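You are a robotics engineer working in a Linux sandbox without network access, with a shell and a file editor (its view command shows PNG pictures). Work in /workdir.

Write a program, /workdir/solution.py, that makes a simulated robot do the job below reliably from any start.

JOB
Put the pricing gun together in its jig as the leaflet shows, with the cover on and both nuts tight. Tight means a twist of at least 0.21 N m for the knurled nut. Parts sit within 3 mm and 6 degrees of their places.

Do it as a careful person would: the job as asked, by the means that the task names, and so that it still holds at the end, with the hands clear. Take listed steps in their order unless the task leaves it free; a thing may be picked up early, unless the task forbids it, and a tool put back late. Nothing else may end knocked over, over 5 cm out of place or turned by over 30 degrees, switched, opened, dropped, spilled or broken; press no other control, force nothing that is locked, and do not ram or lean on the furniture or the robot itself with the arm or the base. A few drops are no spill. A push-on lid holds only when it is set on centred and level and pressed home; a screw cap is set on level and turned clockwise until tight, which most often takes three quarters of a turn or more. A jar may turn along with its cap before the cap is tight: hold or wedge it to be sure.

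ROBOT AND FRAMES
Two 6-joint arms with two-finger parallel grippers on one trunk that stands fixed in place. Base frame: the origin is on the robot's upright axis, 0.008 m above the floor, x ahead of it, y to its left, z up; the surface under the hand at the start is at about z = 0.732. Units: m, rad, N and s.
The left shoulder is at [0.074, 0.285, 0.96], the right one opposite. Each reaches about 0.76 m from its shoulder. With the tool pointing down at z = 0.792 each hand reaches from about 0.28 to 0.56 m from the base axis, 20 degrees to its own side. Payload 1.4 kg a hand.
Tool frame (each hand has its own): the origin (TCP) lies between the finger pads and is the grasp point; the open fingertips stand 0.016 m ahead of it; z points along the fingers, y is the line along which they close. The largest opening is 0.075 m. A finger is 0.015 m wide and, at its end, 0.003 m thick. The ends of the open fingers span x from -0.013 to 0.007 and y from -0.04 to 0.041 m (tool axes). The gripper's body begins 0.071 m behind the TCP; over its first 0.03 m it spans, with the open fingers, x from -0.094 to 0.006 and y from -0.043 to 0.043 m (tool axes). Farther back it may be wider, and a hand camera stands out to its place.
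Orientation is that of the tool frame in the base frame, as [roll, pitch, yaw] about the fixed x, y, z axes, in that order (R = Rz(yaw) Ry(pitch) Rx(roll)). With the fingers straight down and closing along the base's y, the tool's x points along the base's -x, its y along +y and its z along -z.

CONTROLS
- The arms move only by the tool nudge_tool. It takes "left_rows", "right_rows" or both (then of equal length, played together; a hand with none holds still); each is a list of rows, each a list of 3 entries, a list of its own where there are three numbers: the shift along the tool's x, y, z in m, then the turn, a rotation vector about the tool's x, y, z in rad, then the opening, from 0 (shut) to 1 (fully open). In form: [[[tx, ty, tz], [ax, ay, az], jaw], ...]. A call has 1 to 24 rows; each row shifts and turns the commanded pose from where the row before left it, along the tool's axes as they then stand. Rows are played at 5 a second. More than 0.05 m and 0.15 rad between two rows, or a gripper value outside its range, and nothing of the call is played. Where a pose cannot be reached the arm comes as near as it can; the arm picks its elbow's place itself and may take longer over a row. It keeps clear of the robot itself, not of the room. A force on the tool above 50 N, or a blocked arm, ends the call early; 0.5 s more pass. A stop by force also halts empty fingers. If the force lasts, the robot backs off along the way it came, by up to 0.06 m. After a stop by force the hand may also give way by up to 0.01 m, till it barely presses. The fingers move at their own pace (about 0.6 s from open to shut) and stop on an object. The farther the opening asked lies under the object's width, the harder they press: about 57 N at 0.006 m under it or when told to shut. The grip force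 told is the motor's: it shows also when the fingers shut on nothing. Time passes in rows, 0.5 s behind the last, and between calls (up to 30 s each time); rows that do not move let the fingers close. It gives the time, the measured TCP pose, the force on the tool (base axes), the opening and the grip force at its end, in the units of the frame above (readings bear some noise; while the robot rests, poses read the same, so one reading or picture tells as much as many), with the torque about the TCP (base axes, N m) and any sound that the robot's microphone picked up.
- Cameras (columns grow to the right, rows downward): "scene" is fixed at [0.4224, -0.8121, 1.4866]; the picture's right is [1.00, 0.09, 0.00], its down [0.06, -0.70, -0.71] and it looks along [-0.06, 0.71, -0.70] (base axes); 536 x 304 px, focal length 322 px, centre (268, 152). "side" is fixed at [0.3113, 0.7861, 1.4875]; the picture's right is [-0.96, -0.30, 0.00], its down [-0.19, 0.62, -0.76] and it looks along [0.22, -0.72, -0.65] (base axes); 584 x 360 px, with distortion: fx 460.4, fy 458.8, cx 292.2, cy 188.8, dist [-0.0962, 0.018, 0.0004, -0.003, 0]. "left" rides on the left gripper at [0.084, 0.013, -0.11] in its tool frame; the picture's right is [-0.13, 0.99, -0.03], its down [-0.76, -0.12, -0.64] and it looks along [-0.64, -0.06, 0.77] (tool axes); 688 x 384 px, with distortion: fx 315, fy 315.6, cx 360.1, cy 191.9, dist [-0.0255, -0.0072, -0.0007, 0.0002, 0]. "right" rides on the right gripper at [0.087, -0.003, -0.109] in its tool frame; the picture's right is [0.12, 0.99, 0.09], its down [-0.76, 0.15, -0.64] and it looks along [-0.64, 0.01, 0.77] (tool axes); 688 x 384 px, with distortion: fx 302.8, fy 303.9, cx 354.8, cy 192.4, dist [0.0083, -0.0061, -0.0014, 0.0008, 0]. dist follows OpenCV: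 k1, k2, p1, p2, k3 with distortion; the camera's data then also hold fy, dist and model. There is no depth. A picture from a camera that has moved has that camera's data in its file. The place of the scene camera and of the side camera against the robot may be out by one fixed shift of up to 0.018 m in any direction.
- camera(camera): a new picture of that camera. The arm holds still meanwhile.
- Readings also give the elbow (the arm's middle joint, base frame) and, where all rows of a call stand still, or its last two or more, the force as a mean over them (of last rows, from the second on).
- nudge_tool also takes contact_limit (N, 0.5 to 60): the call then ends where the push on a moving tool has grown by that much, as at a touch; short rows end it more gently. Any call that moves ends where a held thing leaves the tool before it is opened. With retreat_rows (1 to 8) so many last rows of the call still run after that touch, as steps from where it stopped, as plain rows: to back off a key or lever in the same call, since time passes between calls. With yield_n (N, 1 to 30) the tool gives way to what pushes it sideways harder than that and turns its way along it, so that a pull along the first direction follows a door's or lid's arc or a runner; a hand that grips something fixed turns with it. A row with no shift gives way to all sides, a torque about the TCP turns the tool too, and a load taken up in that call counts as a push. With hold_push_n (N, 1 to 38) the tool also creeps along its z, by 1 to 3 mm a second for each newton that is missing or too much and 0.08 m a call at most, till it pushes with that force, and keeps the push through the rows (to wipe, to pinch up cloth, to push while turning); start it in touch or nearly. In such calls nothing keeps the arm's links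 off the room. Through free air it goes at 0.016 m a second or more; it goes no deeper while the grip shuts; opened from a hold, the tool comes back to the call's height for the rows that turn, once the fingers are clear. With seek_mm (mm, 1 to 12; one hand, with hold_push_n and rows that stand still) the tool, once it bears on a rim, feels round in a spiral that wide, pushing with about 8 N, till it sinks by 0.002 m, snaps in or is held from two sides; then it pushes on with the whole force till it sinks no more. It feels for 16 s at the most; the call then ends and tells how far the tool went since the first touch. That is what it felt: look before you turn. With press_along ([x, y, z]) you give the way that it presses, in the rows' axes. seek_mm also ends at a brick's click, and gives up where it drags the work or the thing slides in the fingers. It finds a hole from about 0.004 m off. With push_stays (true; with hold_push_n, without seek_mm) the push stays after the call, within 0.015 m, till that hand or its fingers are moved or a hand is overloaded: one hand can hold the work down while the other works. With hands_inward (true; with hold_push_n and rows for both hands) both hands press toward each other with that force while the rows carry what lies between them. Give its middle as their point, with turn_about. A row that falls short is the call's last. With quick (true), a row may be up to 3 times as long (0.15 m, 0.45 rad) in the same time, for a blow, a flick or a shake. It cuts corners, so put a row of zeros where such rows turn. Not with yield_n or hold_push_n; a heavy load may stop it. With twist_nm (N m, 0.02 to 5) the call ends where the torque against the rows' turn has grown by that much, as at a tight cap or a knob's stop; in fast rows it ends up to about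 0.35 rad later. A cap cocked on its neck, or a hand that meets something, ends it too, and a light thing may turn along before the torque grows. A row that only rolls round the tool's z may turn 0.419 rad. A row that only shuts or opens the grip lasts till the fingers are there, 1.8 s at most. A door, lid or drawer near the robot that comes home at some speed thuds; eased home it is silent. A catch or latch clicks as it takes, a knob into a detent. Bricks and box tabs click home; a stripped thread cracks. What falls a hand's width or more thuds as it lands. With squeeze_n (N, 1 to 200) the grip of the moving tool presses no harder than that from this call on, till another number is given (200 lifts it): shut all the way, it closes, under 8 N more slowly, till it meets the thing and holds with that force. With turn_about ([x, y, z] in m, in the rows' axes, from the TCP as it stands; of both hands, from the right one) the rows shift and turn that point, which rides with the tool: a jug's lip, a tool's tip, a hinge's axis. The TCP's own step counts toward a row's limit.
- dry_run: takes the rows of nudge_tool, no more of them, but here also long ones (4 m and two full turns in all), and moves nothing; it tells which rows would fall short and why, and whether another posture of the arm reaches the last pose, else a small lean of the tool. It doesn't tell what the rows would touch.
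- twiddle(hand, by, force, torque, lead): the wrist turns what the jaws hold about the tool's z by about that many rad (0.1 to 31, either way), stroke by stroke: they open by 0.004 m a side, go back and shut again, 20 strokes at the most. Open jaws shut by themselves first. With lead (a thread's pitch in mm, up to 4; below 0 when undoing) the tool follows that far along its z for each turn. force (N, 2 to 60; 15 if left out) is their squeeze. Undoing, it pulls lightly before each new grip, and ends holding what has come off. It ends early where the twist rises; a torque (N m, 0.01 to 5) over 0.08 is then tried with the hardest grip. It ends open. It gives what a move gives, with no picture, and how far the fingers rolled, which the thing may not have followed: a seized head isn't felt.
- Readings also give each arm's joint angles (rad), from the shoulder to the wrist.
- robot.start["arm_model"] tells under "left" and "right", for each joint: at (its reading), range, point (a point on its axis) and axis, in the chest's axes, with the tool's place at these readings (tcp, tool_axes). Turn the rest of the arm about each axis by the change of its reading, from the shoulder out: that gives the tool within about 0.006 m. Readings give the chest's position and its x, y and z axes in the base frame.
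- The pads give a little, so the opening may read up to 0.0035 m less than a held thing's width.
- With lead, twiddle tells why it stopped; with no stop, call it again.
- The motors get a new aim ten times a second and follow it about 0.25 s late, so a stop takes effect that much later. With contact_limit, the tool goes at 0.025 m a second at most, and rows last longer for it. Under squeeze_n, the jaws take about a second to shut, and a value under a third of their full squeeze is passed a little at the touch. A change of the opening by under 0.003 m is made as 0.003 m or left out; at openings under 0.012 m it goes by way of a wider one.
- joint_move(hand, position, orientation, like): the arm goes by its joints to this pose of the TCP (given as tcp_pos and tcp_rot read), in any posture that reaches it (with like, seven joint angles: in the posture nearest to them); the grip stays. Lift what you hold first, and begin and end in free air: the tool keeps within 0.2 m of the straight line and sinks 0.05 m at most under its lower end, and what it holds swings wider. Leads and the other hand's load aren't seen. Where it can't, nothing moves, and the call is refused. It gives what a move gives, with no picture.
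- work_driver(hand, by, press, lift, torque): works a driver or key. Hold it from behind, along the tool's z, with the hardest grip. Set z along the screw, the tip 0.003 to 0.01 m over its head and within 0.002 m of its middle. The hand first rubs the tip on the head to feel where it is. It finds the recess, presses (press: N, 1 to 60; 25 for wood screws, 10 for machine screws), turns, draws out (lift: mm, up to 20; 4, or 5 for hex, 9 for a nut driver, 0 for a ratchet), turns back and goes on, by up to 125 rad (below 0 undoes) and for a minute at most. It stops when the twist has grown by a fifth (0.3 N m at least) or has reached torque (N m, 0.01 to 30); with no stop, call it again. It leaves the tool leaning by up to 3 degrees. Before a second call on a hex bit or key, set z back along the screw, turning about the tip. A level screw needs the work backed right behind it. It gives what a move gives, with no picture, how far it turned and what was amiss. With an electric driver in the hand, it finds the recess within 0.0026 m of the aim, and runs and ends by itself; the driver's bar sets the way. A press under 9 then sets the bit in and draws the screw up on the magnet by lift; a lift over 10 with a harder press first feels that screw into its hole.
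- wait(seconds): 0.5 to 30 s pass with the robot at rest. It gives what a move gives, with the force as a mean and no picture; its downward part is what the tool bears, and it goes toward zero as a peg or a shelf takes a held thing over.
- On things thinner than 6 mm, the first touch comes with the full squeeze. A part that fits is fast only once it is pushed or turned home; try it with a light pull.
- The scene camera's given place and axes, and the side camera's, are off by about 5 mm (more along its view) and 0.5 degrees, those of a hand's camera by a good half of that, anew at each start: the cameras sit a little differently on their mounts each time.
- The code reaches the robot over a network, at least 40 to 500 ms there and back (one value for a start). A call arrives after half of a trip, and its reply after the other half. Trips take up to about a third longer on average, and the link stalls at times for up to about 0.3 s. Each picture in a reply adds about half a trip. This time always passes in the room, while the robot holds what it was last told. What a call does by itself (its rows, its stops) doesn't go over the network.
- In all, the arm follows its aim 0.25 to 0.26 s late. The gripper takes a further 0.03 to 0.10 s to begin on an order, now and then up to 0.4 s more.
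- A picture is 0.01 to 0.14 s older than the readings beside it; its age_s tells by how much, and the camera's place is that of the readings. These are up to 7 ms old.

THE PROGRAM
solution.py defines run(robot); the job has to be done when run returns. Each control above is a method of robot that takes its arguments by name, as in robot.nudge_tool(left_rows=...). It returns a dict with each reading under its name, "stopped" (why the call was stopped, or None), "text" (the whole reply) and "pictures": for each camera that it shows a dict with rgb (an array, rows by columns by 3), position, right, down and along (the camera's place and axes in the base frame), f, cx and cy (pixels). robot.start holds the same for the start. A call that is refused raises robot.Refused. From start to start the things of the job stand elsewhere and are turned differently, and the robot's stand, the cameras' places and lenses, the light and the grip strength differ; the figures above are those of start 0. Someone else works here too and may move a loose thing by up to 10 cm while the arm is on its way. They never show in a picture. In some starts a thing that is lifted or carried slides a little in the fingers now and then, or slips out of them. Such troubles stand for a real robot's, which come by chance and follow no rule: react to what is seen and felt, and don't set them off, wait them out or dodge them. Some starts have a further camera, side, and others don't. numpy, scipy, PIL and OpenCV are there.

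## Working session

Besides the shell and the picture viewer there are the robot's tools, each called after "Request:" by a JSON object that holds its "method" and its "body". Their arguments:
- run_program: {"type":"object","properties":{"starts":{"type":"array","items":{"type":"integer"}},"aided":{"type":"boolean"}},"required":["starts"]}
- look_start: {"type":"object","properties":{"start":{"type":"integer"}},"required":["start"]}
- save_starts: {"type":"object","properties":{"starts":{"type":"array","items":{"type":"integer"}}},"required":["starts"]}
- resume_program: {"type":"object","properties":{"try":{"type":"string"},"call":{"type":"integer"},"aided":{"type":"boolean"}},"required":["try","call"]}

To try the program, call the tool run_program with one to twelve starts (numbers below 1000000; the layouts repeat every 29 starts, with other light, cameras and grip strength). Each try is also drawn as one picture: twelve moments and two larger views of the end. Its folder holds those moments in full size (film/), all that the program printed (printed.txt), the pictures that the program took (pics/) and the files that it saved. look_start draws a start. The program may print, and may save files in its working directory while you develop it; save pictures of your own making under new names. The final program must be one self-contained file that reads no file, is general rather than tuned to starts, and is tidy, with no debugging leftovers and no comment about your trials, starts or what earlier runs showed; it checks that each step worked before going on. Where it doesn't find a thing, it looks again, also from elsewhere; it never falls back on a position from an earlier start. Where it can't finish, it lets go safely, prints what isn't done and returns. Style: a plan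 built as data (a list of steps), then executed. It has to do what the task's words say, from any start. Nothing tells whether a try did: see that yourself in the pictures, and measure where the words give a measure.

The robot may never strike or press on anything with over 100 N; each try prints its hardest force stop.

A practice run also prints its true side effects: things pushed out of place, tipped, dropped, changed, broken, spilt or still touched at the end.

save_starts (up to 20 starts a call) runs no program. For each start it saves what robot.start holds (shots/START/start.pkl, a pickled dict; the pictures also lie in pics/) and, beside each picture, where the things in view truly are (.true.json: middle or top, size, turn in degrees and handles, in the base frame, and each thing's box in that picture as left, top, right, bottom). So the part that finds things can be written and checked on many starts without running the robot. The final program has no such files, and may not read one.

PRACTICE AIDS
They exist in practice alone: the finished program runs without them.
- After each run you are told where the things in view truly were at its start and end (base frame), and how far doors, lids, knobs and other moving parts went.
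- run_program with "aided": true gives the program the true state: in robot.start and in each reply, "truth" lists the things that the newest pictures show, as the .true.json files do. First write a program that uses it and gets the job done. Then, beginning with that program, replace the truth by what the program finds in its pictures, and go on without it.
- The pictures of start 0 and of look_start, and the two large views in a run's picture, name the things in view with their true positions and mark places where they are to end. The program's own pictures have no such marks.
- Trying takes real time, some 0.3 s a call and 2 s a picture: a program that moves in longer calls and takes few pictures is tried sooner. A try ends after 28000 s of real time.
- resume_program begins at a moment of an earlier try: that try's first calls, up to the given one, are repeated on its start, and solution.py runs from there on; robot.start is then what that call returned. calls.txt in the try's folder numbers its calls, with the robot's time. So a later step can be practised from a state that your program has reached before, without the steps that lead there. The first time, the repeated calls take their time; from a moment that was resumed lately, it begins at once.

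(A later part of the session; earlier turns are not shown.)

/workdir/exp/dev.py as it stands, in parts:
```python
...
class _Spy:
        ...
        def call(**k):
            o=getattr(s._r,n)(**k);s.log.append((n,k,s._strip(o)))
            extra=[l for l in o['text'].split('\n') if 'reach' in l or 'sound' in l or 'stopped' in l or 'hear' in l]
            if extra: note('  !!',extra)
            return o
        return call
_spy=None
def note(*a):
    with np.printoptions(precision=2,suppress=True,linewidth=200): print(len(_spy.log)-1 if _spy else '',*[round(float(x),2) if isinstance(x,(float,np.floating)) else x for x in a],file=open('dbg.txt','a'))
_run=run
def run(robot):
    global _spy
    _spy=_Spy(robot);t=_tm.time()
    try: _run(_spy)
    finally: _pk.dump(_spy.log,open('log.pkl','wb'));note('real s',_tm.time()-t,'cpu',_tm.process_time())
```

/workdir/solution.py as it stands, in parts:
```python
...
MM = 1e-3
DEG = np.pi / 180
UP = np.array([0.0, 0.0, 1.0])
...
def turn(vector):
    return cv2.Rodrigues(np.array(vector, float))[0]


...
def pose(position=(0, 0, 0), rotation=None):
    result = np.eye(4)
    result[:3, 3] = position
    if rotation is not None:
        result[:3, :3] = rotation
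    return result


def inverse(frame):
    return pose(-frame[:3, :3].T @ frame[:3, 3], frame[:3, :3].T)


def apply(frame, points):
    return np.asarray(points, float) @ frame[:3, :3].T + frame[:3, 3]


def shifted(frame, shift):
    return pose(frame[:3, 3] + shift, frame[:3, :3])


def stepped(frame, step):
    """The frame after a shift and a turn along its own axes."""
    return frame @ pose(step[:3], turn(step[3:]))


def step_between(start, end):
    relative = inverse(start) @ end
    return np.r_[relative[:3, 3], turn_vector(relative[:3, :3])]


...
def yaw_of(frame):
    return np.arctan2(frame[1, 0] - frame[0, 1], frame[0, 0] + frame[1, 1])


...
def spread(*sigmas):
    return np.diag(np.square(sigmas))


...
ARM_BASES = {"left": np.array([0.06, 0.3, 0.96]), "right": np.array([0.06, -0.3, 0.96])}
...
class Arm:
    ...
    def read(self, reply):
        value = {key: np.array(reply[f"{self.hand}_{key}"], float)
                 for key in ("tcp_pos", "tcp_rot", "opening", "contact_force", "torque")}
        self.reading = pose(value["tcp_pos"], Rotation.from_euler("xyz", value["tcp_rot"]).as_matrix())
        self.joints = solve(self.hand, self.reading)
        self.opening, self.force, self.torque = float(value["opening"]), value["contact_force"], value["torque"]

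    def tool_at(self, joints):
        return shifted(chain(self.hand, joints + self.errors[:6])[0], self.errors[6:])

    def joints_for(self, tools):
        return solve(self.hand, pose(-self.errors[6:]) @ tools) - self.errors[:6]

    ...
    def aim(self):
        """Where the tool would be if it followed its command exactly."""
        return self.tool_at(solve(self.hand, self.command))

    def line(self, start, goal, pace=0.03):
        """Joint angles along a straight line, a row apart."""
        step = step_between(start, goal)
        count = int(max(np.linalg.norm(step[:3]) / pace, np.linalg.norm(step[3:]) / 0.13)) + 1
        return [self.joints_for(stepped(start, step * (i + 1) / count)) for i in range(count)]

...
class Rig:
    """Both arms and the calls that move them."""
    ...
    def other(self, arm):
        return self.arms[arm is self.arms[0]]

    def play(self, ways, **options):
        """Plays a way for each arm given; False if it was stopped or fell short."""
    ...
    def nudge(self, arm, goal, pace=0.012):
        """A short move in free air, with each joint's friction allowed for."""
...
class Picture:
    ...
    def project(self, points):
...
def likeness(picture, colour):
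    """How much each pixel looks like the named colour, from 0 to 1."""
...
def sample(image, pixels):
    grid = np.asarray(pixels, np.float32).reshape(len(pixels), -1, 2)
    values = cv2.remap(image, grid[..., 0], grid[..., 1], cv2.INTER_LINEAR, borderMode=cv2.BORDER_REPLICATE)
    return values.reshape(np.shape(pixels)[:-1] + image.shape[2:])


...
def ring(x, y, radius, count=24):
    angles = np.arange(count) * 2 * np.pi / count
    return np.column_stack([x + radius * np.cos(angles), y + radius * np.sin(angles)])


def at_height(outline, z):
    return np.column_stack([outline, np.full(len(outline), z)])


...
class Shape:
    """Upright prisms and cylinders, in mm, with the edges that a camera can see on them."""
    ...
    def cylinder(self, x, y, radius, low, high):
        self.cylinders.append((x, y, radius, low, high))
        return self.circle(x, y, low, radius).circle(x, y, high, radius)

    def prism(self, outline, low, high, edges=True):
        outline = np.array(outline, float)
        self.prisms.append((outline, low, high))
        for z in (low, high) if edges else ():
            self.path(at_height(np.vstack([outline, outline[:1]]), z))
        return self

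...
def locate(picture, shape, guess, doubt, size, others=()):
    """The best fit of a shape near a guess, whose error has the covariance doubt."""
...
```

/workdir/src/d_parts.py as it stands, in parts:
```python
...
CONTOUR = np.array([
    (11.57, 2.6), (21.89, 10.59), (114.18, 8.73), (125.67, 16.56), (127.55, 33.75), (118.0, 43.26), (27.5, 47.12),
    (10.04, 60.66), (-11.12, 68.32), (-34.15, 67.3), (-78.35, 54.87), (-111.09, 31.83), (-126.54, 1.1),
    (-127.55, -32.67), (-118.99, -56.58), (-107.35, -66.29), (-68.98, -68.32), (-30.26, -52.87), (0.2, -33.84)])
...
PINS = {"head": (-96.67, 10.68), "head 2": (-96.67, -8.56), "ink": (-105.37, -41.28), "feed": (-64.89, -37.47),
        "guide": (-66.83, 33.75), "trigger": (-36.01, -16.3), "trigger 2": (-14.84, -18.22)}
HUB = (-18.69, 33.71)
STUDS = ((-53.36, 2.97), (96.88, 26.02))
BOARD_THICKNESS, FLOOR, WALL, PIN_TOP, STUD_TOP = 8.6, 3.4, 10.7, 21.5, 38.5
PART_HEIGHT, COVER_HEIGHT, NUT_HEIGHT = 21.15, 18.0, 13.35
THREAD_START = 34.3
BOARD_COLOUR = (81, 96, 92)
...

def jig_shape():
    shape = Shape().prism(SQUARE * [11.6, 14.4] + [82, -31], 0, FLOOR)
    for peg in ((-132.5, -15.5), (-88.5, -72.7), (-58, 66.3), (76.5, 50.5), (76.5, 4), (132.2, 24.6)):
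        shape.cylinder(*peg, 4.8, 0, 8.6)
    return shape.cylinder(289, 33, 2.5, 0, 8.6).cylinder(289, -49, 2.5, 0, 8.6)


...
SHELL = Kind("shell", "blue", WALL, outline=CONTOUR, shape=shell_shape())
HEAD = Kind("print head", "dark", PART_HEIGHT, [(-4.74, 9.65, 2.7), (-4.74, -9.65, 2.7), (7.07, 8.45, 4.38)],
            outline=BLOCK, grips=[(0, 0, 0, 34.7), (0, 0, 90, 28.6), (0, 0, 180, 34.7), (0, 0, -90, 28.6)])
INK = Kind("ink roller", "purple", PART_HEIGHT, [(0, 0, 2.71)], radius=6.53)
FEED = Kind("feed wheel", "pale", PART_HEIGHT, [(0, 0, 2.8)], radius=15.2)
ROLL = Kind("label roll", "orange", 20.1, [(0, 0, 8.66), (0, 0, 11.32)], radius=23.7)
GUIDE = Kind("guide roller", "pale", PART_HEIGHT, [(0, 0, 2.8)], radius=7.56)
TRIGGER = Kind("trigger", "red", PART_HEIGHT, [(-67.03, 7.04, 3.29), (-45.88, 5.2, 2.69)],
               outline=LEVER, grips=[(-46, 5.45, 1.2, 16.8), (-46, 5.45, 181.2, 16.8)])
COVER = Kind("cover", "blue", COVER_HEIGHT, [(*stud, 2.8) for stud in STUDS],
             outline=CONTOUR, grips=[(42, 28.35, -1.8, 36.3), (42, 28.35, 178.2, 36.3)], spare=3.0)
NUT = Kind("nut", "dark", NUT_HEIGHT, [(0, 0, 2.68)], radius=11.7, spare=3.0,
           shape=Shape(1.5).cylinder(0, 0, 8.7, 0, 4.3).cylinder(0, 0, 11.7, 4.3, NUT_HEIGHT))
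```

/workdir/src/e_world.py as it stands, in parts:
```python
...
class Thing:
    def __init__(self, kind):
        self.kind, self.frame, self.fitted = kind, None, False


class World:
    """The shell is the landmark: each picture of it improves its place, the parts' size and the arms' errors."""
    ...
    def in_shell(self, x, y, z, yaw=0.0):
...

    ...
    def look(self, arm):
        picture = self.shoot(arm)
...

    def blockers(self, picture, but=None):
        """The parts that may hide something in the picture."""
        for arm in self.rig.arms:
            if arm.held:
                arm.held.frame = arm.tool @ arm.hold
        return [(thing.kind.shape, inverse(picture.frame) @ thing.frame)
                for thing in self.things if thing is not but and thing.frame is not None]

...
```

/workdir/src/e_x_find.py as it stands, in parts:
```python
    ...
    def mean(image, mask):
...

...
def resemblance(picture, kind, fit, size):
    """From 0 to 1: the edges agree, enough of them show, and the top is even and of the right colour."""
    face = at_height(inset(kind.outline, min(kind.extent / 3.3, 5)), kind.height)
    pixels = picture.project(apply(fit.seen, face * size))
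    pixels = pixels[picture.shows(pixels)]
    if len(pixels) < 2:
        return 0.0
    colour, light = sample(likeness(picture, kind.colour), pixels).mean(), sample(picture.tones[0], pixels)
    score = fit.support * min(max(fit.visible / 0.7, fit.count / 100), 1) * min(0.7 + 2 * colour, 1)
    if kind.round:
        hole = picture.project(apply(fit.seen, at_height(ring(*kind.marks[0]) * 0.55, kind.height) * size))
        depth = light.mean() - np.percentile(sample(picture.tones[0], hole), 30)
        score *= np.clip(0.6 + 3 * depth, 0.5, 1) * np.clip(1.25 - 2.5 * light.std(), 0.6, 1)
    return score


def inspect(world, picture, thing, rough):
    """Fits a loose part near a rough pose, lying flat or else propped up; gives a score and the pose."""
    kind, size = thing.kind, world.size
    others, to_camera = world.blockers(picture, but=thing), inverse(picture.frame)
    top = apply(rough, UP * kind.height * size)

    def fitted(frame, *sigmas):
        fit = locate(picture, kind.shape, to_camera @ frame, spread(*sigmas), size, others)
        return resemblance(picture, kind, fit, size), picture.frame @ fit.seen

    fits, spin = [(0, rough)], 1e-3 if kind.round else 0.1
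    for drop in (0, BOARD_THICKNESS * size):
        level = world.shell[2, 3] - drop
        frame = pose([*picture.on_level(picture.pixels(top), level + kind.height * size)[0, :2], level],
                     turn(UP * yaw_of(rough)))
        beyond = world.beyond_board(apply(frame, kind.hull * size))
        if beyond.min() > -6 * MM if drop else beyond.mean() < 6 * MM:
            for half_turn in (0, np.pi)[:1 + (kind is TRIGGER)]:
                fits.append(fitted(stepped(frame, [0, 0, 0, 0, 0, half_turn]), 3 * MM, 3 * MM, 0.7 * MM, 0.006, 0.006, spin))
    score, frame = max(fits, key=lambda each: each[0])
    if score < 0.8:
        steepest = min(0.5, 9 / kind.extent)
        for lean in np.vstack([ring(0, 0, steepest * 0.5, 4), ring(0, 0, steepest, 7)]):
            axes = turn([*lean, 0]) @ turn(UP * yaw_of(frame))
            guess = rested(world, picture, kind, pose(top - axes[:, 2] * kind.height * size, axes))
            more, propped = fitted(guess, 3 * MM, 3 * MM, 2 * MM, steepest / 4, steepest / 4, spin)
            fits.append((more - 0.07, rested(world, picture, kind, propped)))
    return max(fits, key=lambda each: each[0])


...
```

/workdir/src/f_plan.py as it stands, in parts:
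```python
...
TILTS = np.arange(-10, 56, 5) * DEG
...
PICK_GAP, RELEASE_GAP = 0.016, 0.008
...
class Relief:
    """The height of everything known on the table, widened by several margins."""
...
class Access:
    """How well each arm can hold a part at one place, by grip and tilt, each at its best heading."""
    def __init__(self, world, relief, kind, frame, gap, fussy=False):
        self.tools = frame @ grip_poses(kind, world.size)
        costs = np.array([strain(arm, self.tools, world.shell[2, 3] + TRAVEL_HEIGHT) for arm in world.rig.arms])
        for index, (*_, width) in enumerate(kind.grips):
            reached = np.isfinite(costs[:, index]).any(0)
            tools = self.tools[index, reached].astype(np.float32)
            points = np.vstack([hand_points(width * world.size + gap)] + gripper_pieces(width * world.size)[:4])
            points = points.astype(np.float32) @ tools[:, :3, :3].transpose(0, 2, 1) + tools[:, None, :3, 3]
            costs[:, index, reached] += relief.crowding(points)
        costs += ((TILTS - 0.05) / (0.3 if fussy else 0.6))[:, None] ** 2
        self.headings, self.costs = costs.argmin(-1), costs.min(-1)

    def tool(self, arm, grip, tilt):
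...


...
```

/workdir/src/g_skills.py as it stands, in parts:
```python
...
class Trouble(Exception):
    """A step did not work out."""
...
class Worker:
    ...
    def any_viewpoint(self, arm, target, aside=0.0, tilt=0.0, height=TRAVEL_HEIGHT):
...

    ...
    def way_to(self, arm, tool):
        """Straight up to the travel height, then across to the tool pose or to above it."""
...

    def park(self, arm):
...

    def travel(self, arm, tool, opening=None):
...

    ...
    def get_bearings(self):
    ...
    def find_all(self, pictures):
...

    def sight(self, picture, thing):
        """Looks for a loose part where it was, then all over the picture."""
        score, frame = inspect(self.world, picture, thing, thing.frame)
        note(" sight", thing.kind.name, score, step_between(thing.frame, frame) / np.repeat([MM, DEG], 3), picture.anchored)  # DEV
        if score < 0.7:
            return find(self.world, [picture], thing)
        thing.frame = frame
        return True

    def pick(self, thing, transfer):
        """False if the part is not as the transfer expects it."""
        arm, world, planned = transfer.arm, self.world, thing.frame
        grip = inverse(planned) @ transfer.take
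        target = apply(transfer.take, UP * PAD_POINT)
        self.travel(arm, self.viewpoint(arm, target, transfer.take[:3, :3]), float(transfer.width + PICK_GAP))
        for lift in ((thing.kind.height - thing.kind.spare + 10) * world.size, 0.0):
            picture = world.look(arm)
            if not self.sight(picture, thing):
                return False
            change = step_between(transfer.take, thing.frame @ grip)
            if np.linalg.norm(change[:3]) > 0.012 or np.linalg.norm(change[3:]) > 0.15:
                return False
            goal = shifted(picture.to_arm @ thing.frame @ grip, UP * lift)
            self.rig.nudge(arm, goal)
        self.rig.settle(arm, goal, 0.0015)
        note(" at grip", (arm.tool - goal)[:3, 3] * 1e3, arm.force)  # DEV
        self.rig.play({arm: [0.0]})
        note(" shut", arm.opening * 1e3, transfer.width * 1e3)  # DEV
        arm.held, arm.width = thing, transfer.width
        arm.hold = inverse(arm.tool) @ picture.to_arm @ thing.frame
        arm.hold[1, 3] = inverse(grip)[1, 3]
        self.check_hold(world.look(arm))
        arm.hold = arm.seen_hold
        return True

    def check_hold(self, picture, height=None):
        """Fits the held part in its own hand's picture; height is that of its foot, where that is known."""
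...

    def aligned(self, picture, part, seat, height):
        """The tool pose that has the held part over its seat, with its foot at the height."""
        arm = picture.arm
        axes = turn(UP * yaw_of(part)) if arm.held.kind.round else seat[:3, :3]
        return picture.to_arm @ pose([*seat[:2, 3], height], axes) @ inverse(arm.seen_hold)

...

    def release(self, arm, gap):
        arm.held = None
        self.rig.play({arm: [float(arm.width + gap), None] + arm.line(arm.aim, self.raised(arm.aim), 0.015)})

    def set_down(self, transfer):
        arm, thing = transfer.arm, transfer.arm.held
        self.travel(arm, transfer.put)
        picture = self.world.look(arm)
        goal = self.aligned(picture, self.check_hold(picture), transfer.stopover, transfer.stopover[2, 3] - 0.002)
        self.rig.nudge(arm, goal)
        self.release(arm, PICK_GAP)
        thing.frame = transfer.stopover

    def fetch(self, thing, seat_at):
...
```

View /workdir/v/a.png

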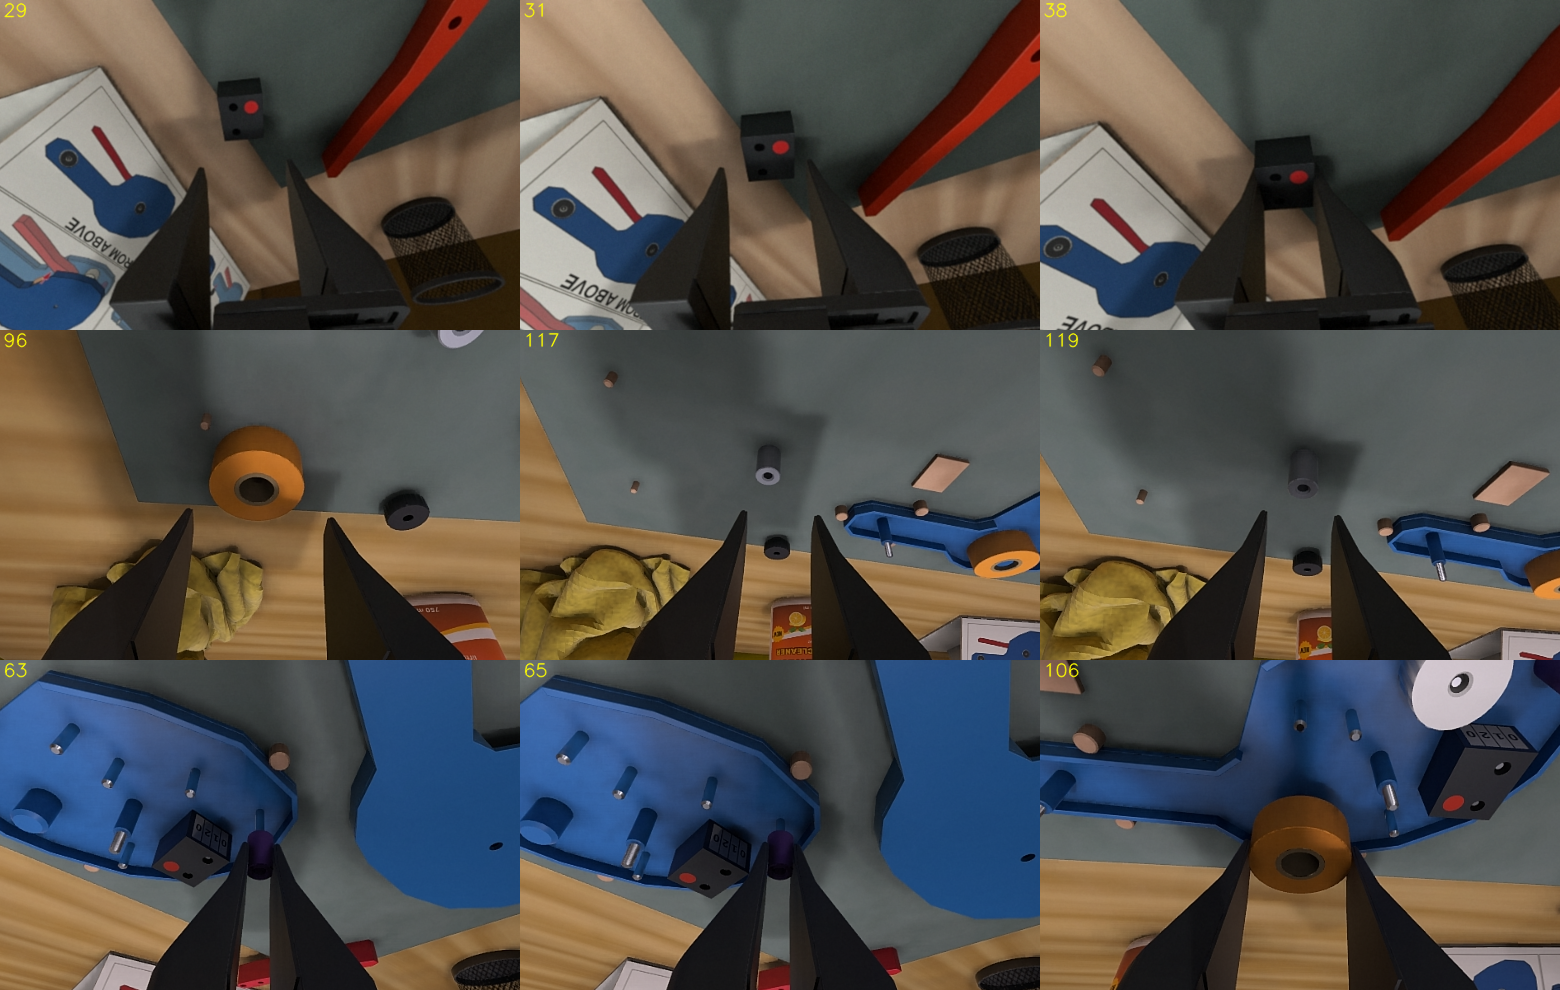

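```bash
cd /workdir && export OMP_NUM_THREADS=1 OPENBLAS_NUM_THREADS=1
python3 - <<'E'
s=open('src/e_x_find.py').read()
s=s.replace('''        score *= np.clip(0.6 + 3 * depth, 0.5, 1) * np.clip(1.25 - 2.5 * light.std(), 0.6, 1)
''','''        score *= np.clip(0.6 + 3 * depth, 0.5, 1) * np.clip(1.25 - 2.5 * light.std(), 0.6, 1)
    if kind is HEAD:
        dot = picture.project(apply(fit.seen, at_height(ring(*kind.marks[2][:2], 2.5), kind.height) * size))
        score *= min(0.5 + sample(likeness(picture, "red"), dot).mean(), 1)
''')
s=s.replace('''            for half_turn in (0, np.pi)[:1 + (kind is TRIGGER)]:
                fits.append(fitted(stepped(frame, [0, 0, 0, 0, 0, half_turn]), 3 * MM, 3 * MM, 0.7 * MM, 0.006, 0.006, spin))
''','''            for yaw in {TRIGGER: (0, 180), HEAD: (0, 90, 180, 270)}.get(kind, (0,)):
                fits.append(fitted(stepped(frame, [0, 0, 0, 0, 0, yaw * DEG]), 3 * MM, 3 * MM, 0.7 * MM, 0.006, 0.006, spin))
''')
open('src/e_x_find.py','w').write(s)

s=open('src/d_parts.py').read()
s=s.replace('''def jig_shape():''','''def closed_shape():
    shape = Shape(3.0).prism(CONTOUR, 0, LID)
    for stud in STUDS:
        shape.cylinder(*stud, 2.45, LID, 36.7)
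    return shape


def jig_shape():''').replace("THREAD_START = 34.3","LID, THREAD_START = WALL + COVER_HEIGHT, 34.3")
open('src/d_parts.py','w').write(s)

s=open('src/f_plan.py').read()
s=s.replace("        self.headings, self.costs = costs.argmin(-1), costs.min(-1)","        self.each, self.headings, self.costs = costs, costs.argmin(-1), costs.min(-1)")
s+='''

def longest_stroke(access, arms):
    """The arm, and the tool's poses in clockwise order, for the widest turn that a nut can be given in one go."""
    best = (0, None, None)
    for index, tilt in np.ndindex(len(arms), len(TILTS)):
        costs = access.each[index, 0, tilt]
        labels, count = ndimage.label(costs < 5)
        for label in range(1, count + 1):
            merit = min(np.sum(labels == label), 19) - costs[labels == label].mean()
            if merit > best[0]:
                best = (merit, arms[index], access.tools[0, tilt, labels == label][::-1])
    return best[1:]
'''
open('src/f_plan.py','w').write(s)

s=open('src/g_skills.py').read()
s=s.replace('''    def sight(self, picture, thing):''','''    def sight(self, picture, thing, enough):''').replace("if score < 0.7:","if score < enough:")
s=s.replace('''        for lift in ((thing.kind.height - thing.kind.spare + 10) * world.size, 0.0):''','''        for lift, enough in (((thing.kind.height - thing.kind.spare + 10) * world.size, 0.55), (0.0, 0.3)):''').replace("self.sight(picture, thing):","self.sight(picture, thing, enough):")
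a=s.index("    def aligned(");b=s.index("    def release(")
s=s[:a]+'''    def watch(self, arm, watcher, height=None):
        """The held part's pose, by a new picture from the watcher's camera."""
        world = self.world
        picture = self.picture = world.look(watcher)
        if watcher is arm:
            return self.check_hold(picture, height)
        guess = inverse(picture.frame) @ arm.tool @ arm.hold
        fit = locate(picture, arm.held.kind.shape, guess, spread(*[3 * MM] * 3, *[DEG] * 3), world.size)
        note("  watch", fit.support, fit.visible, step_between(guess, fit.seen) / np.repeat([MM, DEG], 3), world.sightings[-1][2].support, world.sightings[-1][2].count)  # DEV
        return picture.frame @ fit.seen

    @staticmethod
    def aligned(arm, part, seat, height):
        """The tool pose that has the held part over its seat, with its foot at the height."""
        axes = turn(UP * yaw_of(part)) if arm.held.kind.round else seat[:3, :3]
        return pose([*seat[:2, 3], height], axes) @ inverse(part) @ arm.tool

    def post_watcher(self, watcher):
        """Brings the free hand's camera beside the gun's end."""
        target = self.world.in_shell(-200 if watcher.hand == "left" else 235, -10, 10)[:3, 3]
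        straight = np.arctan2(*(target - ARM_BASES[watcher.hand])[1::-1])
        self.rig.play({watcher: self.way_to(watcher, self.any_viewpoint(watcher, target, -straight, 0.0, 0.11))})

    def engage(self, transfer, seat_at, entry, sink):
        arm, world, rig = transfer.arm, self.world, self.rig
        thing = arm.held
        self.travel(arm, transfer.put)
        watcher = self.watcher = rig.other(arm) if thing.kind is COVER else arm
        if watcher is not arm:
            self.post_watcher(watcher)
        for attempt in range(8):
            for count in range(4):
                part = self.watch(arm, watcher)
                seat, top = world.in_shell(*seat_at), world.in_shell(0, 0, entry)[2, 3]
                goal = self.aligned(arm, part, seat, top + 0.005)
                miss = (goal - arm.tool)[:3, 3]
                note(" hover", miss * 1e3, step_between(arm.tool, goal)[3:] / DEG, self.picture.anchored, (self.picture.to_arm @ seat - seat)[:3, 3] * 1e3)  # DEV
                if np.linalg.norm(miss[:2]) < 0.0015 and abs(miss[2]) < 0.003:
                    break
                if count < 3:
                    rig.nudge(arm, goal)
            rig.nudge(arm, self.aligned(arm, part, seat, top - 0.008), 0.004)
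            part = self.watch(arm, watcher)
            depth = world.in_shell(0, 0, entry)[2, 3] - part[2, 3]
            note(" TRY", thing.kind.name, attempt, "depth", depth * 1e3, "off", step_between(world.in_shell(*seat_at), part) / np.repeat([MM, DEG], 3), "lag", (arm.tool - arm.aim)[:3, 3] * 1e3, arm.force)  # DEV
            if depth > sink:
                return part
            if watcher is arm:
                part = self.check_hold(self.picture, top)
                note(" contact off", (part - world.in_shell(*seat_at))[:2, 3] * 1e3)  # DEV
                arm.hold = arm.seen_hold
            rig.play({arm: arm.line(arm.aim, shifted(arm.aim, UP * (arm.tool[2, 3] - arm.aim[2, 3] + 0.007)))})
        raise Trouble(f"the {thing.kind.name} does not go on")

    def insert(self, transfer, seat_at, entry):
        arm, world, rig = transfer.arm, self.world, self.rig
        thing = arm.held
        part = self.engage(transfer, seat_at, entry, 0.0035)
        seat = world.in_shell(*seat_at)
        rig.play({arm: arm.line(arm.aim, shifted(arm.aim, UP * (arm.tool[2, 3] - arm.aim[2, 3] + seat[2, 3] - part[2, 3] - 0.005)), 0.005)})
        part = self.watch(arm, self.watcher)
        note(" home", step_between(seat, part) / np.repeat([MM, DEG], 3), "lag", (arm.tool - arm.aim)[:3, 3] * 1e3, arm.force)  # DEV
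        self.release(arm, RELEASE_GAP)
        thing.frame, thing.fitted = seat, True

'''+s[b:]
s=s.replace('''        picture = self.world.look(arm)
        goal = self.aligned(picture, self.check_hold(picture), transfer.stopover''','''        goal = self.aligned(arm, self.watch(arm, arm), transfer.stopover''')
open('src/g_skills.py','w').write(s)
s=open('src/e_world.py').read()
s=s.replace("for thing in self.things if thing is not but and thing.frame is not None]","for thing in self.things if thing is not but and thing.frame is not None and not thing.enclosed]")
s=s.replace("self.kind, self.frame, self.fitted = kind, None, False","self.kind, self.frame = kind, None\n        self.fitted = self.enclosed = False")
open('src/e_world.py','w').write(s)
s=open('exp/dev.py').read()
s=s.replace("_spy=None\n",'''_spy=None
def checkpoint(w):
    W=w.world
    S=dict(arms=[{k:v for k,v in a.__dict__.items() if k!='held'} for a in w.rig.arms],held=[W.things.index(a.held) if a.held else None for a in w.rig.arms],size=W.size,shell=W.shell,doubt=W.doubt,closed=W.landmark is not SHELL.shape,
      sight=[(w.rig.arms.index(a),j,f.__dict__,s) for a,j,f,s in W.sightings],things=[(t.kind.name,{k:v for k,v in t.__dict__.items() if k!='kind'}) for t in W.things])
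    _pk.dump(S,open('state%d.pkl'%(len(_spy.log)-1),'wb'));note('CHECKPOINT')
def restore(robot,S):
    w=Worker.__new__(Worker);w.rig=Rig.__new__(Rig);w.rig.robot=robot;w.rig.arms=[];W=w.world=World.__new__(World)
    def make(c,d): o=c.__new__(c);o.__dict__.update(d);return o
    K={k.name:k for k in (COVER,TRIGGER,ROLL,HEAD,FEED,INK,GUIDE,NUT)}
    W.things=[make(Thing,dict(Thing(K[n]).__dict__,**d)) for n,d in S['things']]
    w.rig.arms=[make(Arm,dict(d,held=None if h is None else W.things[h])) for d,h in zip(S['arms'],S['held'])]
    W.rig=w.rig;W.size,W.shell,W.doubt=S['size'],S['shell'],S['doubt'];W.landmark=closed_shape() if S['closed'] else SHELL.shape;W.board_colours={}
    W.sightings=[(w.rig.arms[a],j,make(Fit,f),s) for a,j,f,s in S['sight']]
    return w
''')
open('exp/dev.py','w').write(s)
E
cat > exp/s3.py <<'E'
SEATS=[(HEAD,(-91.93,1.06,FLOOR,0),PIN_TOP),(INK,(*PINS['ink'],FLOOR),PIN_TOP),(FEED,(*PINS['feed'],FLOOR),PIN_TOP),(ROLL,(*HUB,FLOOR),PIN_TOP),(GUIDE,(*PINS['guide'],FLOOR),PIN_TOP),(TRIGGER,(31.03,-23.38,FLOOR,-0.2*DEG),PIN_TOP),(COVER,(0,0,WALL),24.0)]
def nut_test(w,th,stud,limit):
    W=w.world;rig=w.rig
    tr=w.fetch(th,(*stud,THREAD_START));arm=tr.arm
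    w.engage(tr,(*stud,THREAD_START),STUD_TOP,0.002)
    checkpoint(w)
    w.release(arm,PICK_GAP);th.frame=W.in_shell(*stud,THREAD_START);th.fitted=True
    arm,tools=longest_stroke(Access(W,Relief(W,th),NUT,W.in_shell(*stud,LID),0.012),rig.arms)
    note('stroke',arm.hand,len(tools),np.arcsin(-tools[0][2,0])/DEG)
    wide=float(23.4*W.size+0.012)
    w.travel(arm,tools[0],wide);W.look(arm);rig.nudge(arm,tools[0])
    rig.play({arm:[wide]},squeeze_n=25)
    J=[arm.joints_for(W.in_shell(*stud,LID)@pose(rotation=turn(UP*-a))@inverse(W.in_shell(*stud,LID))@tools[0]) for a in np.arange(0,(len(tools)-1)*10*DEG,0.14)]
    for n in range(45):
        rig.play({arm:[0.0]});o=arm.opening
        ok=rig.play({arm:J[1:]},twist_nm=0.2)
        note('stroke',n,ok,o*1e3,arm.torque,arm.force,step_between(arm.tool_at(J[-1]),arm.tool)/np.repeat([MM,DEG],3))
        if not ok: break
        rig.play({arm:[wide]+J[-2::-1]})
    for _ in range(3):
        rig.play({arm:[None,None,None]});note('rest',arm.torque,arm.force,step_between(arm.aim,arm.tool)/np.repeat([MM,DEG],3))
    k=int(np.argmin([abs(j-arm.joints).max() for j in J]))
    rig.play({arm:[wide]+J[k::-1]});checkpoint(w);W.look(arm)
    rig.play({arm:[0.0]},squeeze_n=200);t0=arm.tool
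    for a in np.arange(1,40)*0.02:
        S=W.in_shell(*stud,LID)
        ok=rig.play({arm:[arm.joints_for(S@pose(rotation=turn(UP*-a))@inverse(S)@tools[0]),None,None,None]})
        note('step',a,ok,arm.torque,arm.force,'turned',step_between(t0,arm.tool)[5],'lag',step_between(arm.aim,arm.tool)[5]/DEG)
        if abs(arm.torque[2])>limit or not ok: break
    arm.width=0.0234;w.release(arm,0.012);th.frame=W.in_shell(*stud,LID);W.look(arm)
def run(robot):
    w=Worker(robot);P=w.get_bearings();W=w.world
    W.things=[Thing(k) for k in (COVER,TRIGGER,ROLL,HEAD,FEED,INK,GUIDE,NUT,NUT)]
    w.find_all(P[:8])
    try:
        for k,seat,entry in SEATS:
            th=[t for t in W.things if t.kind is k][0]
            w.insert(w.fetch(th,seat),seat,entry);checkpoint(w)
        W.landmark=closed_shape()
        for t in W.things: t.enclosed=t.fitted
        for th,stud,limit in zip(W.things[-2:],STUDS,(0.35,1.5)): nut_test(w,th,stud,limit)
    except Trouble as e: print(e)
    for a in w.rig.arms: w.park(a)
E
cat src/*.py exp/s3.py exp/dev.py > solution.py
```

```text
(no output)
```

Request:
{"method": "run_program", "body": {"starts": [1,10,5,9], "aided": true}}

```text
start 1: the program ran to its end; ended at 1237 s after 560 calls; force stops 0; side effects: none; picture: runs/013_start1/film.png
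truly, at the start (base frame, m): price label roll middle [0.459, -0.247, 0.761], turned -12.0 degrees; guide roller middle [0.45, -0.145, 0.761], turned -17.0 degrees; feed wheel middle [0.306, -0.24, 0.761], turned 8.0 degrees; ink roller middle [0.498, -0.317, 0.761], turned -20.0 degrees; print head middle [0.557, 0.242, 0.761], turned 150.0 degrees; trigger lever middle [0.469, 0.289, 0.761], turned 44.0 degrees; pricing gun cover middle [0.325, 0.164, 0.76], turned 67.0 degrees; knurled nut middle [0.377, -0.194, 0.757], turned 78.0 degrees; knurled nut middle [0.384, -0.333, 0.749], turned 145.0 degrees; pricing gun parts board middle [0.387, 0.023, 0.75], turned -95.0 degrees; pricing gun shell middle [0.449, 0.016, 0.77], turned -95.0 degrees; yellow t-shirt middle [0.666, -0.347, 0.779], its own corners (two of the hem, then the upper outer ends) [[0.583, -0.329, 0.743], [0.676, -0.32, 0.743], [0.673, -0.449, 0.743], [0.615, -0.267, 0.743]], the middle of its top edge [0.747, -0.424, 0.749], 17% lying open; spray bottle middle [0.703, -0.039, 0.877], turned -21.0 degrees
truly, at the end (base frame, m): price label roll middle [0.486, 0.031, 0.765], turned 50.0 degrees; guide roller middle [0.49, 0.079, 0.765], turned 2.0 degrees; feed wheel middle [0.419, 0.085, 0.765], turned 50.0 degrees; print head middle [0.46, 0.108, 0.765], turned -96.0 degrees; trigger lever middle [0.423, -0.013, 0.765], turned -95.0 degrees; pricing gun cover middle [0.449, 0.016, 0.771], turned -96.0 degrees; knurled nut middle [0.465, -0.084, 0.787], turned 40.0 degrees; knurled nut middle [0.458, 0.069, 0.791], turned 63.0 degrees; pen pot middle [0.471, 0.507, 0.791], turned -57.0 degrees; pricing gun parts board middle [0.387, 0.023, 0.75], turned -95.0 degrees; yellow t-shirt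 middle [0.666, -0.347, 0.779], its own corners (two of the hem, then the upper outer ends) [[0.583, -0.329, 0.743], [0.676, -0.32, 0.743], [0.673, -0.449, 0.743], [0.615, -0.267, 0.743]], the middle of its top edge [0.747, -0.424, 0.749], 17% lying open; pricing gun shell middle [0.449, 0.016, 0.77], turned -96.0 degrees

start 10: the program ran to its end; ended at 1359 s after 490 calls; force stops 0; side effects: none; picture: runs/013_start10/film.png
truly, at the start (base frame, m): price label roll middle [0.535, -0.299, 0.76], turned -60.0 degrees; guide roller middle [0.457, -0.241, 0.76], turned -95.0 degrees; feed wheel middle [0.323, -0.236, 0.76], turned -62.0 degrees; ink roller middle [0.47, -0.352, 0.76], turned -128.0 degrees; print head middle [0.428, 0.175, 0.76], turned 15.0 degrees; trigger lever middle [0.524, 0.225, 0.76], turned 170.0 degrees; pricing gun cover middle [0.321, 0.1, 0.758], turned -104.0 degrees; knurled nut middle [0.334, -0.403, 0.748], turned 171.0 degrees; knurled nut middle [0.554, -0.209, 0.756], turned -59.0 degrees; pricing gun parts board middle [0.405, -0.047, 0.75], turned -88.0 degrees; pricing gun shell middle [0.465, -0.046, 0.768], turned -88.0 degrees; pen pot middle [0.392, 0.403, 0.79], turned 179.0 degrees
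truly, at the end (base frame, m): price label roll middle [0.502, -0.031, 0.764], turned -61.0 degrees; guide roller middle [0.501, 0.017, 0.764], turned -69.0 degrees; feed wheel middle [0.431, 0.013, 0.764], turned -35.0 degrees; print head middle [0.468, 0.04, 0.764], turned -89.0 degrees; trigger lever middle [0.45, -0.081, 0.764], turned -86.0 degrees; pricing gun cover middle [0.469, -0.049, 0.77], turned -88.0 degrees; knurled nut middle [0.43, 0.012, 0.785], turned -124.0 degrees; knurled nut middle [0.498, -0.143, 0.788], turned 158.0 degrees; pen pot middle [0.392, 0.403, 0.79], turned 179.0 degrees; pricing gun parts board middle [0.41, -0.05, 0.75], turned -88.0 degrees; pricing gun shell middle [0.47, -0.049, 0.768], turned -89.0 degrees

start 5: the program ran to its end; ended at 355 s after 274 calls; force stops 0; side effects: pg nut0 is still touched; picture: runs/013_start5/film.png
truly, at the start (base frame, m): price label roll middle [0.35, -0.196, 0.756], turned 175.0 degrees; guide roller middle [0.323, -0.055, 0.756], turned -154.0 degrees; feed wheel middle [0.312, 0.0, 0.756], turned 83.0 degrees; ink roller middle [0.466, -0.142, 0.756], turned -150.0 degrees; print head middle [0.535, 0.251, 0.756], turned -48.0 degrees; trigger lever middle [0.394, 0.338, 0.756], turned 118.0 degrees; pricing gun cover middle [0.271, 0.348, 0.754], turned -89.0 degrees; knurled nut middle [0.558, -0.243, 0.743], turned -175.0 degrees; knurled nut middle [0.522, -0.05, 0.752], turned -61.0 degrees; pricing gun parts board middle [0.399, 0.112, 0.745], turned -84.0 degrees; pricing gun shell middle [0.461, 0.117, 0.764], turned -84.0 degrees; pricing gun leaflet middle [0.685, 0.443, 0.861], turned -87.0 degrees
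truly, at the end (base frame, m): price label roll middle [0.493, 0.139, 0.759], turned -148.0 degrees; guide roller middle [0.488, 0.188, 0.759], turned -119.0 degrees; feed wheel middle [0.416, 0.179, 0.759], turned 139.0 degrees; ink roller middle [0.409, 0.219, 0.759], turned -114.0 degrees; print head middle [0.453, 0.209, 0.759], turned -84.0 degrees; trigger lever middle [0.441, 0.084, 0.759], turned -83.0 degrees; pricing gun cover middle [0.46, 0.118, 0.766], turned -84.0 degrees; knurled nut middle [0.271, -0.342, 0.918], turned 123.0 degrees; knurled nut middle [0.522, -0.05, 0.752], turned -61.0 degrees; pricing gun parts board middle [0.399, 0.112, 0.745], turned -84.0 degrees; pricing gun shell middle [0.461, 0.117, 0.764], turned -84.0 degrees
the nut does not go on

start 9: the program ran to its end; ended at 1754 s after 667 calls; force stops 0; side effects: none; picture: runs/013_start9/film.png
truly, at the start (base frame, m): price label roll middle [0.52, -0.197, 0.759], turned -31.0 degrees; guide roller middle [0.334, -0.225, 0.759], turned 1.0 degrees; feed wheel middle [0.44, -0.215, 0.759], turned 50.0 degrees; ink roller middle [0.522, -0.112, 0.759], turned 27.0 degrees; print head middle [0.473, 0.368, 0.759], turned 166.0 degrees; trigger lever middle [0.394, 0.311, 0.759], turned -44.0 degrees; pricing gun cover middle [0.298, 0.189, 0.757], turned -93.0 degrees; knurled nut middle [0.28, -0.224, 0.755], turned 142.0 degrees; knurled nut middle [0.414, -0.149, 0.755], turned 97.0 degrees; pricing gun parts board middle [0.381, 0.066, 0.748], turned -89.0 degrees; pricing gun shell middle [0.44, 0.066, 0.767], turned -89.0 degrees; spray bottle middle [0.366, 0.565, 0.875], turned 58.0 degrees
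truly, at the end (base frame, m): price label roll middle [0.471, 0.084, 0.762], turned -3.0 degrees; guide roller middle [0.471, 0.13, 0.762], turned 52.0 degrees; feed wheel middle [0.403, 0.128, 0.762], turned 91.0 degrees; ink roller middle [0.399, 0.167, 0.762], turned 58.0 degrees; print head middle [0.439, 0.154, 0.762], turned -90.0 degrees; trigger lever middle [0.417, 0.035, 0.762], turned -89.0 degrees; pricing gun cover middle [0.439, 0.066, 0.768], turned -90.0 degrees; knurled nut middle [0.471, 0.13, 0.783], turned 175.0 degrees; knurled nut middle [0.466, -0.027, 0.784], turned -48.0 degrees; spray bottle middle [0.366, 0.565, 0.875], turned 58.0 degrees; pricing gun parts board middle [0.38, 0.066, 0.748], turned -89.0 degrees; pricing gun shell middle [0.44, 0.066, 0.767], turned -89.0 degrees; yellow t-shirt middle [0.7, -0.27, 0.777], its own corners (two of the hem, then the upper outer ends) [[0.616, -0.261, 0.742], [0.706, -0.242, 0.742], [0.718, -0.371, 0.741], [0.641, -0.196, 0.741]], the middle of its top edge [0.789, -0.337, 0.747], 17% lying open
```

```bash
cd /workdir; for s in 1 10 5 9; do echo == $s; grep "TRY" runs/013_start$s/dbg.txt | awk '{printf "%s:%s ", $3, ($4=="depth"||$5=="depth")?$6:$7} END{print ""}'; grep -A60 "plan cover" runs/013_start$s/dbg.txt | grep "TRY cover\|home" | sed 's/  */ /g'; grep "TRY nut\|stroke [lr]" runs/013_start$s/dbg.txt | sed 's/  */ /g' | cut -c1-150; done
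```

```text
== 1
print:0.63 print:5.02 ink:2.51 ink:0.89 ink:1.43 ink:3.93 feed:13.26 label:9.21 guide:9.17 trigger:0.81 trigger:0.67 trigger:0.36 trigger:0.66 trigger:0.56 trigger:0.52 trigger:10.48 cover:11.94 nut:1.05 nut:4.91 nut:5.85 
253 TRY cover 0 depth 11.94 off [ 0.13 -0.03 1.55 -0.5 -0.09 -0.4 ] lag [ 0.43 -0.61 -0.71] [-6. 5. -0.1]
255 home [0.43 0.93 0.42 0.13 0.13 0.48] lag [ 1.83 -1.79 6.27] [ 1.1 -0.3 2.6]
278 TRY nut 0 depth 1.05 off [ -4.78 3.92 3.21 -0.34 0.98 -130.8 ] lag [2.68 0.11 2.45] [7.9 7.1 0.9]
288 TRY nut 1 depth 4.91 off [ -0.74 -0.38 -0.65 0.25 -0.37 -130.6 ] lag [-0.15 2.55 7.96] [2.8 3.5 4.2]
289 stroke left 23 5.0
372 TRY nut 0 depth 5.85 off [ 0.31 0.84 -1.59 -0.41 -0.12 109.74] lag [ 2.84 -1.58 3.2 ] [7.8 2.9 1.5]
373 stroke right 17 5.0
== 10
print:10.42 ink:9.03 feed:7.95 label:6.49 guide:5.15 trigger:7.44 cover:11.01 nut:2.1 nut:1.72 nut:0.24 nut:5.39 
185 TRY cover 0 depth 11.01 off [ 0.4 -1.37 1.98 -0.08 -0.2 -0.12] lag [1.82 1.06 1.47] [-8.5 -5.5 -0.3]
187 home [-0.25 -1.18 1.76 -0.14 -0.25 -0.26] lag [ 2.48 -0.27 5.57] [-1.8 -0.3 0.9]
209 TRY nut 0 depth 2.1 off [ -1.44 -0.4 2. -0. 0.31 -170.23] lag [ 3.89 -0.47 8.07] [1.6 1.5 3.1]
210 stroke left 18 20.0
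415 TRY nut 0 depth 1.72 off [ -0.98 3.78 2.38 0.81 -0.64 100.75] lag [-0.35 -2.31 2.43] [-3.3 -1.1 1.9]
419 TRY nut 1 depth 0.24 off [ -0.62 1.74 3.86 0.21 -0.12 100.82] lag [ 1.55 -1.23 5.4 ] [0.4 0.4 4. ]
429 TRY nut 2 depth 5.39 off [ 0.49 -0. -1.29 -1.88 0.68 100.23] lag [1.58 0.41 8.25] [0.3 0.4 3. ]
430 stroke right 18 5.0
== 5
print:9.8 ink:6.94 feed:10.76 label:9.93 guide:0.94 guide:7.77 trigger:7.54 cover:11.22 nut:0.56 nut:-0.18 nut:-0.29 nut:-0.1 nut:-0.36 nut:-0.19 nut:-0.26 nut:-0.17 
199 TRY cover 0 depth 11.22 off [-1.15 -2.79 2.22 -0.15 -0.21 -0.02] lag [ 0.79 -2.45 3.31] [ 0.9 -0.1 0.9]
201 home [-1.17 -3.23 0.79 -0.41 -0.33 -0. ] lag [ 0.87 -2.33 5.52] [1.3 0.2 1.8]
220 TRY nut 0 depth 0.56 off [-3.2 2.91 3.69 1.18 0. 80.19] lag [ 4.45 2.63 10.25] [ 0.4 -0.7 1.1]
226 TRY nut 1 depth -0.18 off [-3.49 2.61 4.43 0.97 0.15 80.21] lag [ 3.81 3.49 12.01] [-1.5 -0.7 2.6]
234 TRY nut 2 depth -0.29 off [-0.7 2.59 4.54 0.82 0.02 80.05] lag [ 4.29 1.32 11.41] [-2.3 -2. 2.1]
242 TRY nut 3 depth -0.1 off [-2.55 2.28 4.35 0.98 0.14 80.01] lag [ 4.68 2.93 13.48] [-6. -7. 3.6]
248 TRY nut 4 depth -0.36 off [-2.36 2. 4.61 1.06 -0.11 79.9 ] lag [3.87 2.38 9.46] [0.9 0.3 1.5]
254 TRY nut 5 depth -0.19 off [-3.38 3.62 4.44 1.53 0.12 79.9 ] lag [ 3.54 5.38 13.12] [1. 1.2 1.5]
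262 TRY nut 6 depth -0.26 off [-1.74 2.4 4.51 0.91 0.05 79.85] lag [ 2.82 2.56 11.57] [-1.3 -0.5 1.4]
272 TRY nut 7 depth -0.17 off [-2.96 2.08 4.42 1.29 -0.01 79.42] lag [ 4.39 2.83 12.62] [1.5 3. 2.4]
== 9
print:7.57 ink:6.59 feed:8.93 label:13.78 guide:2.95 guide:6.9 trigger:11.07 cover:10.17 nut:3.37 nut:5.67 
160 TRY cover 0 depth 10.17 off [ 0.19 -2.39 2.68 -0.32 -0.31 -0.17] lag [ 0.63 -0.17 0.28] [-3.1 2.9 0. ]
162 home [ 2.28 -1.61 2.27 -0.57 -1.02 -0.37] lag [ 1.92 -1.07 6.47] [ 1.3 -1.1 2.1]
185 TRY nut 0 depth 3.37 off [ -1.92 0.78 0.68 -0.31 -3.17 130.59] lag [ 2.04 -0.7 -0.2 ] [ 2. -1.7 2.6]
186 stroke left 23 -0.0
479 TRY nut 0 depth 5.67 off [-0.78 -0.2 -1.61 1.12 -0.44 99.22] lag [ 1.51 -0.7 2.14] [-8. -5. 0.2]
480 stroke right 17 10.0
```

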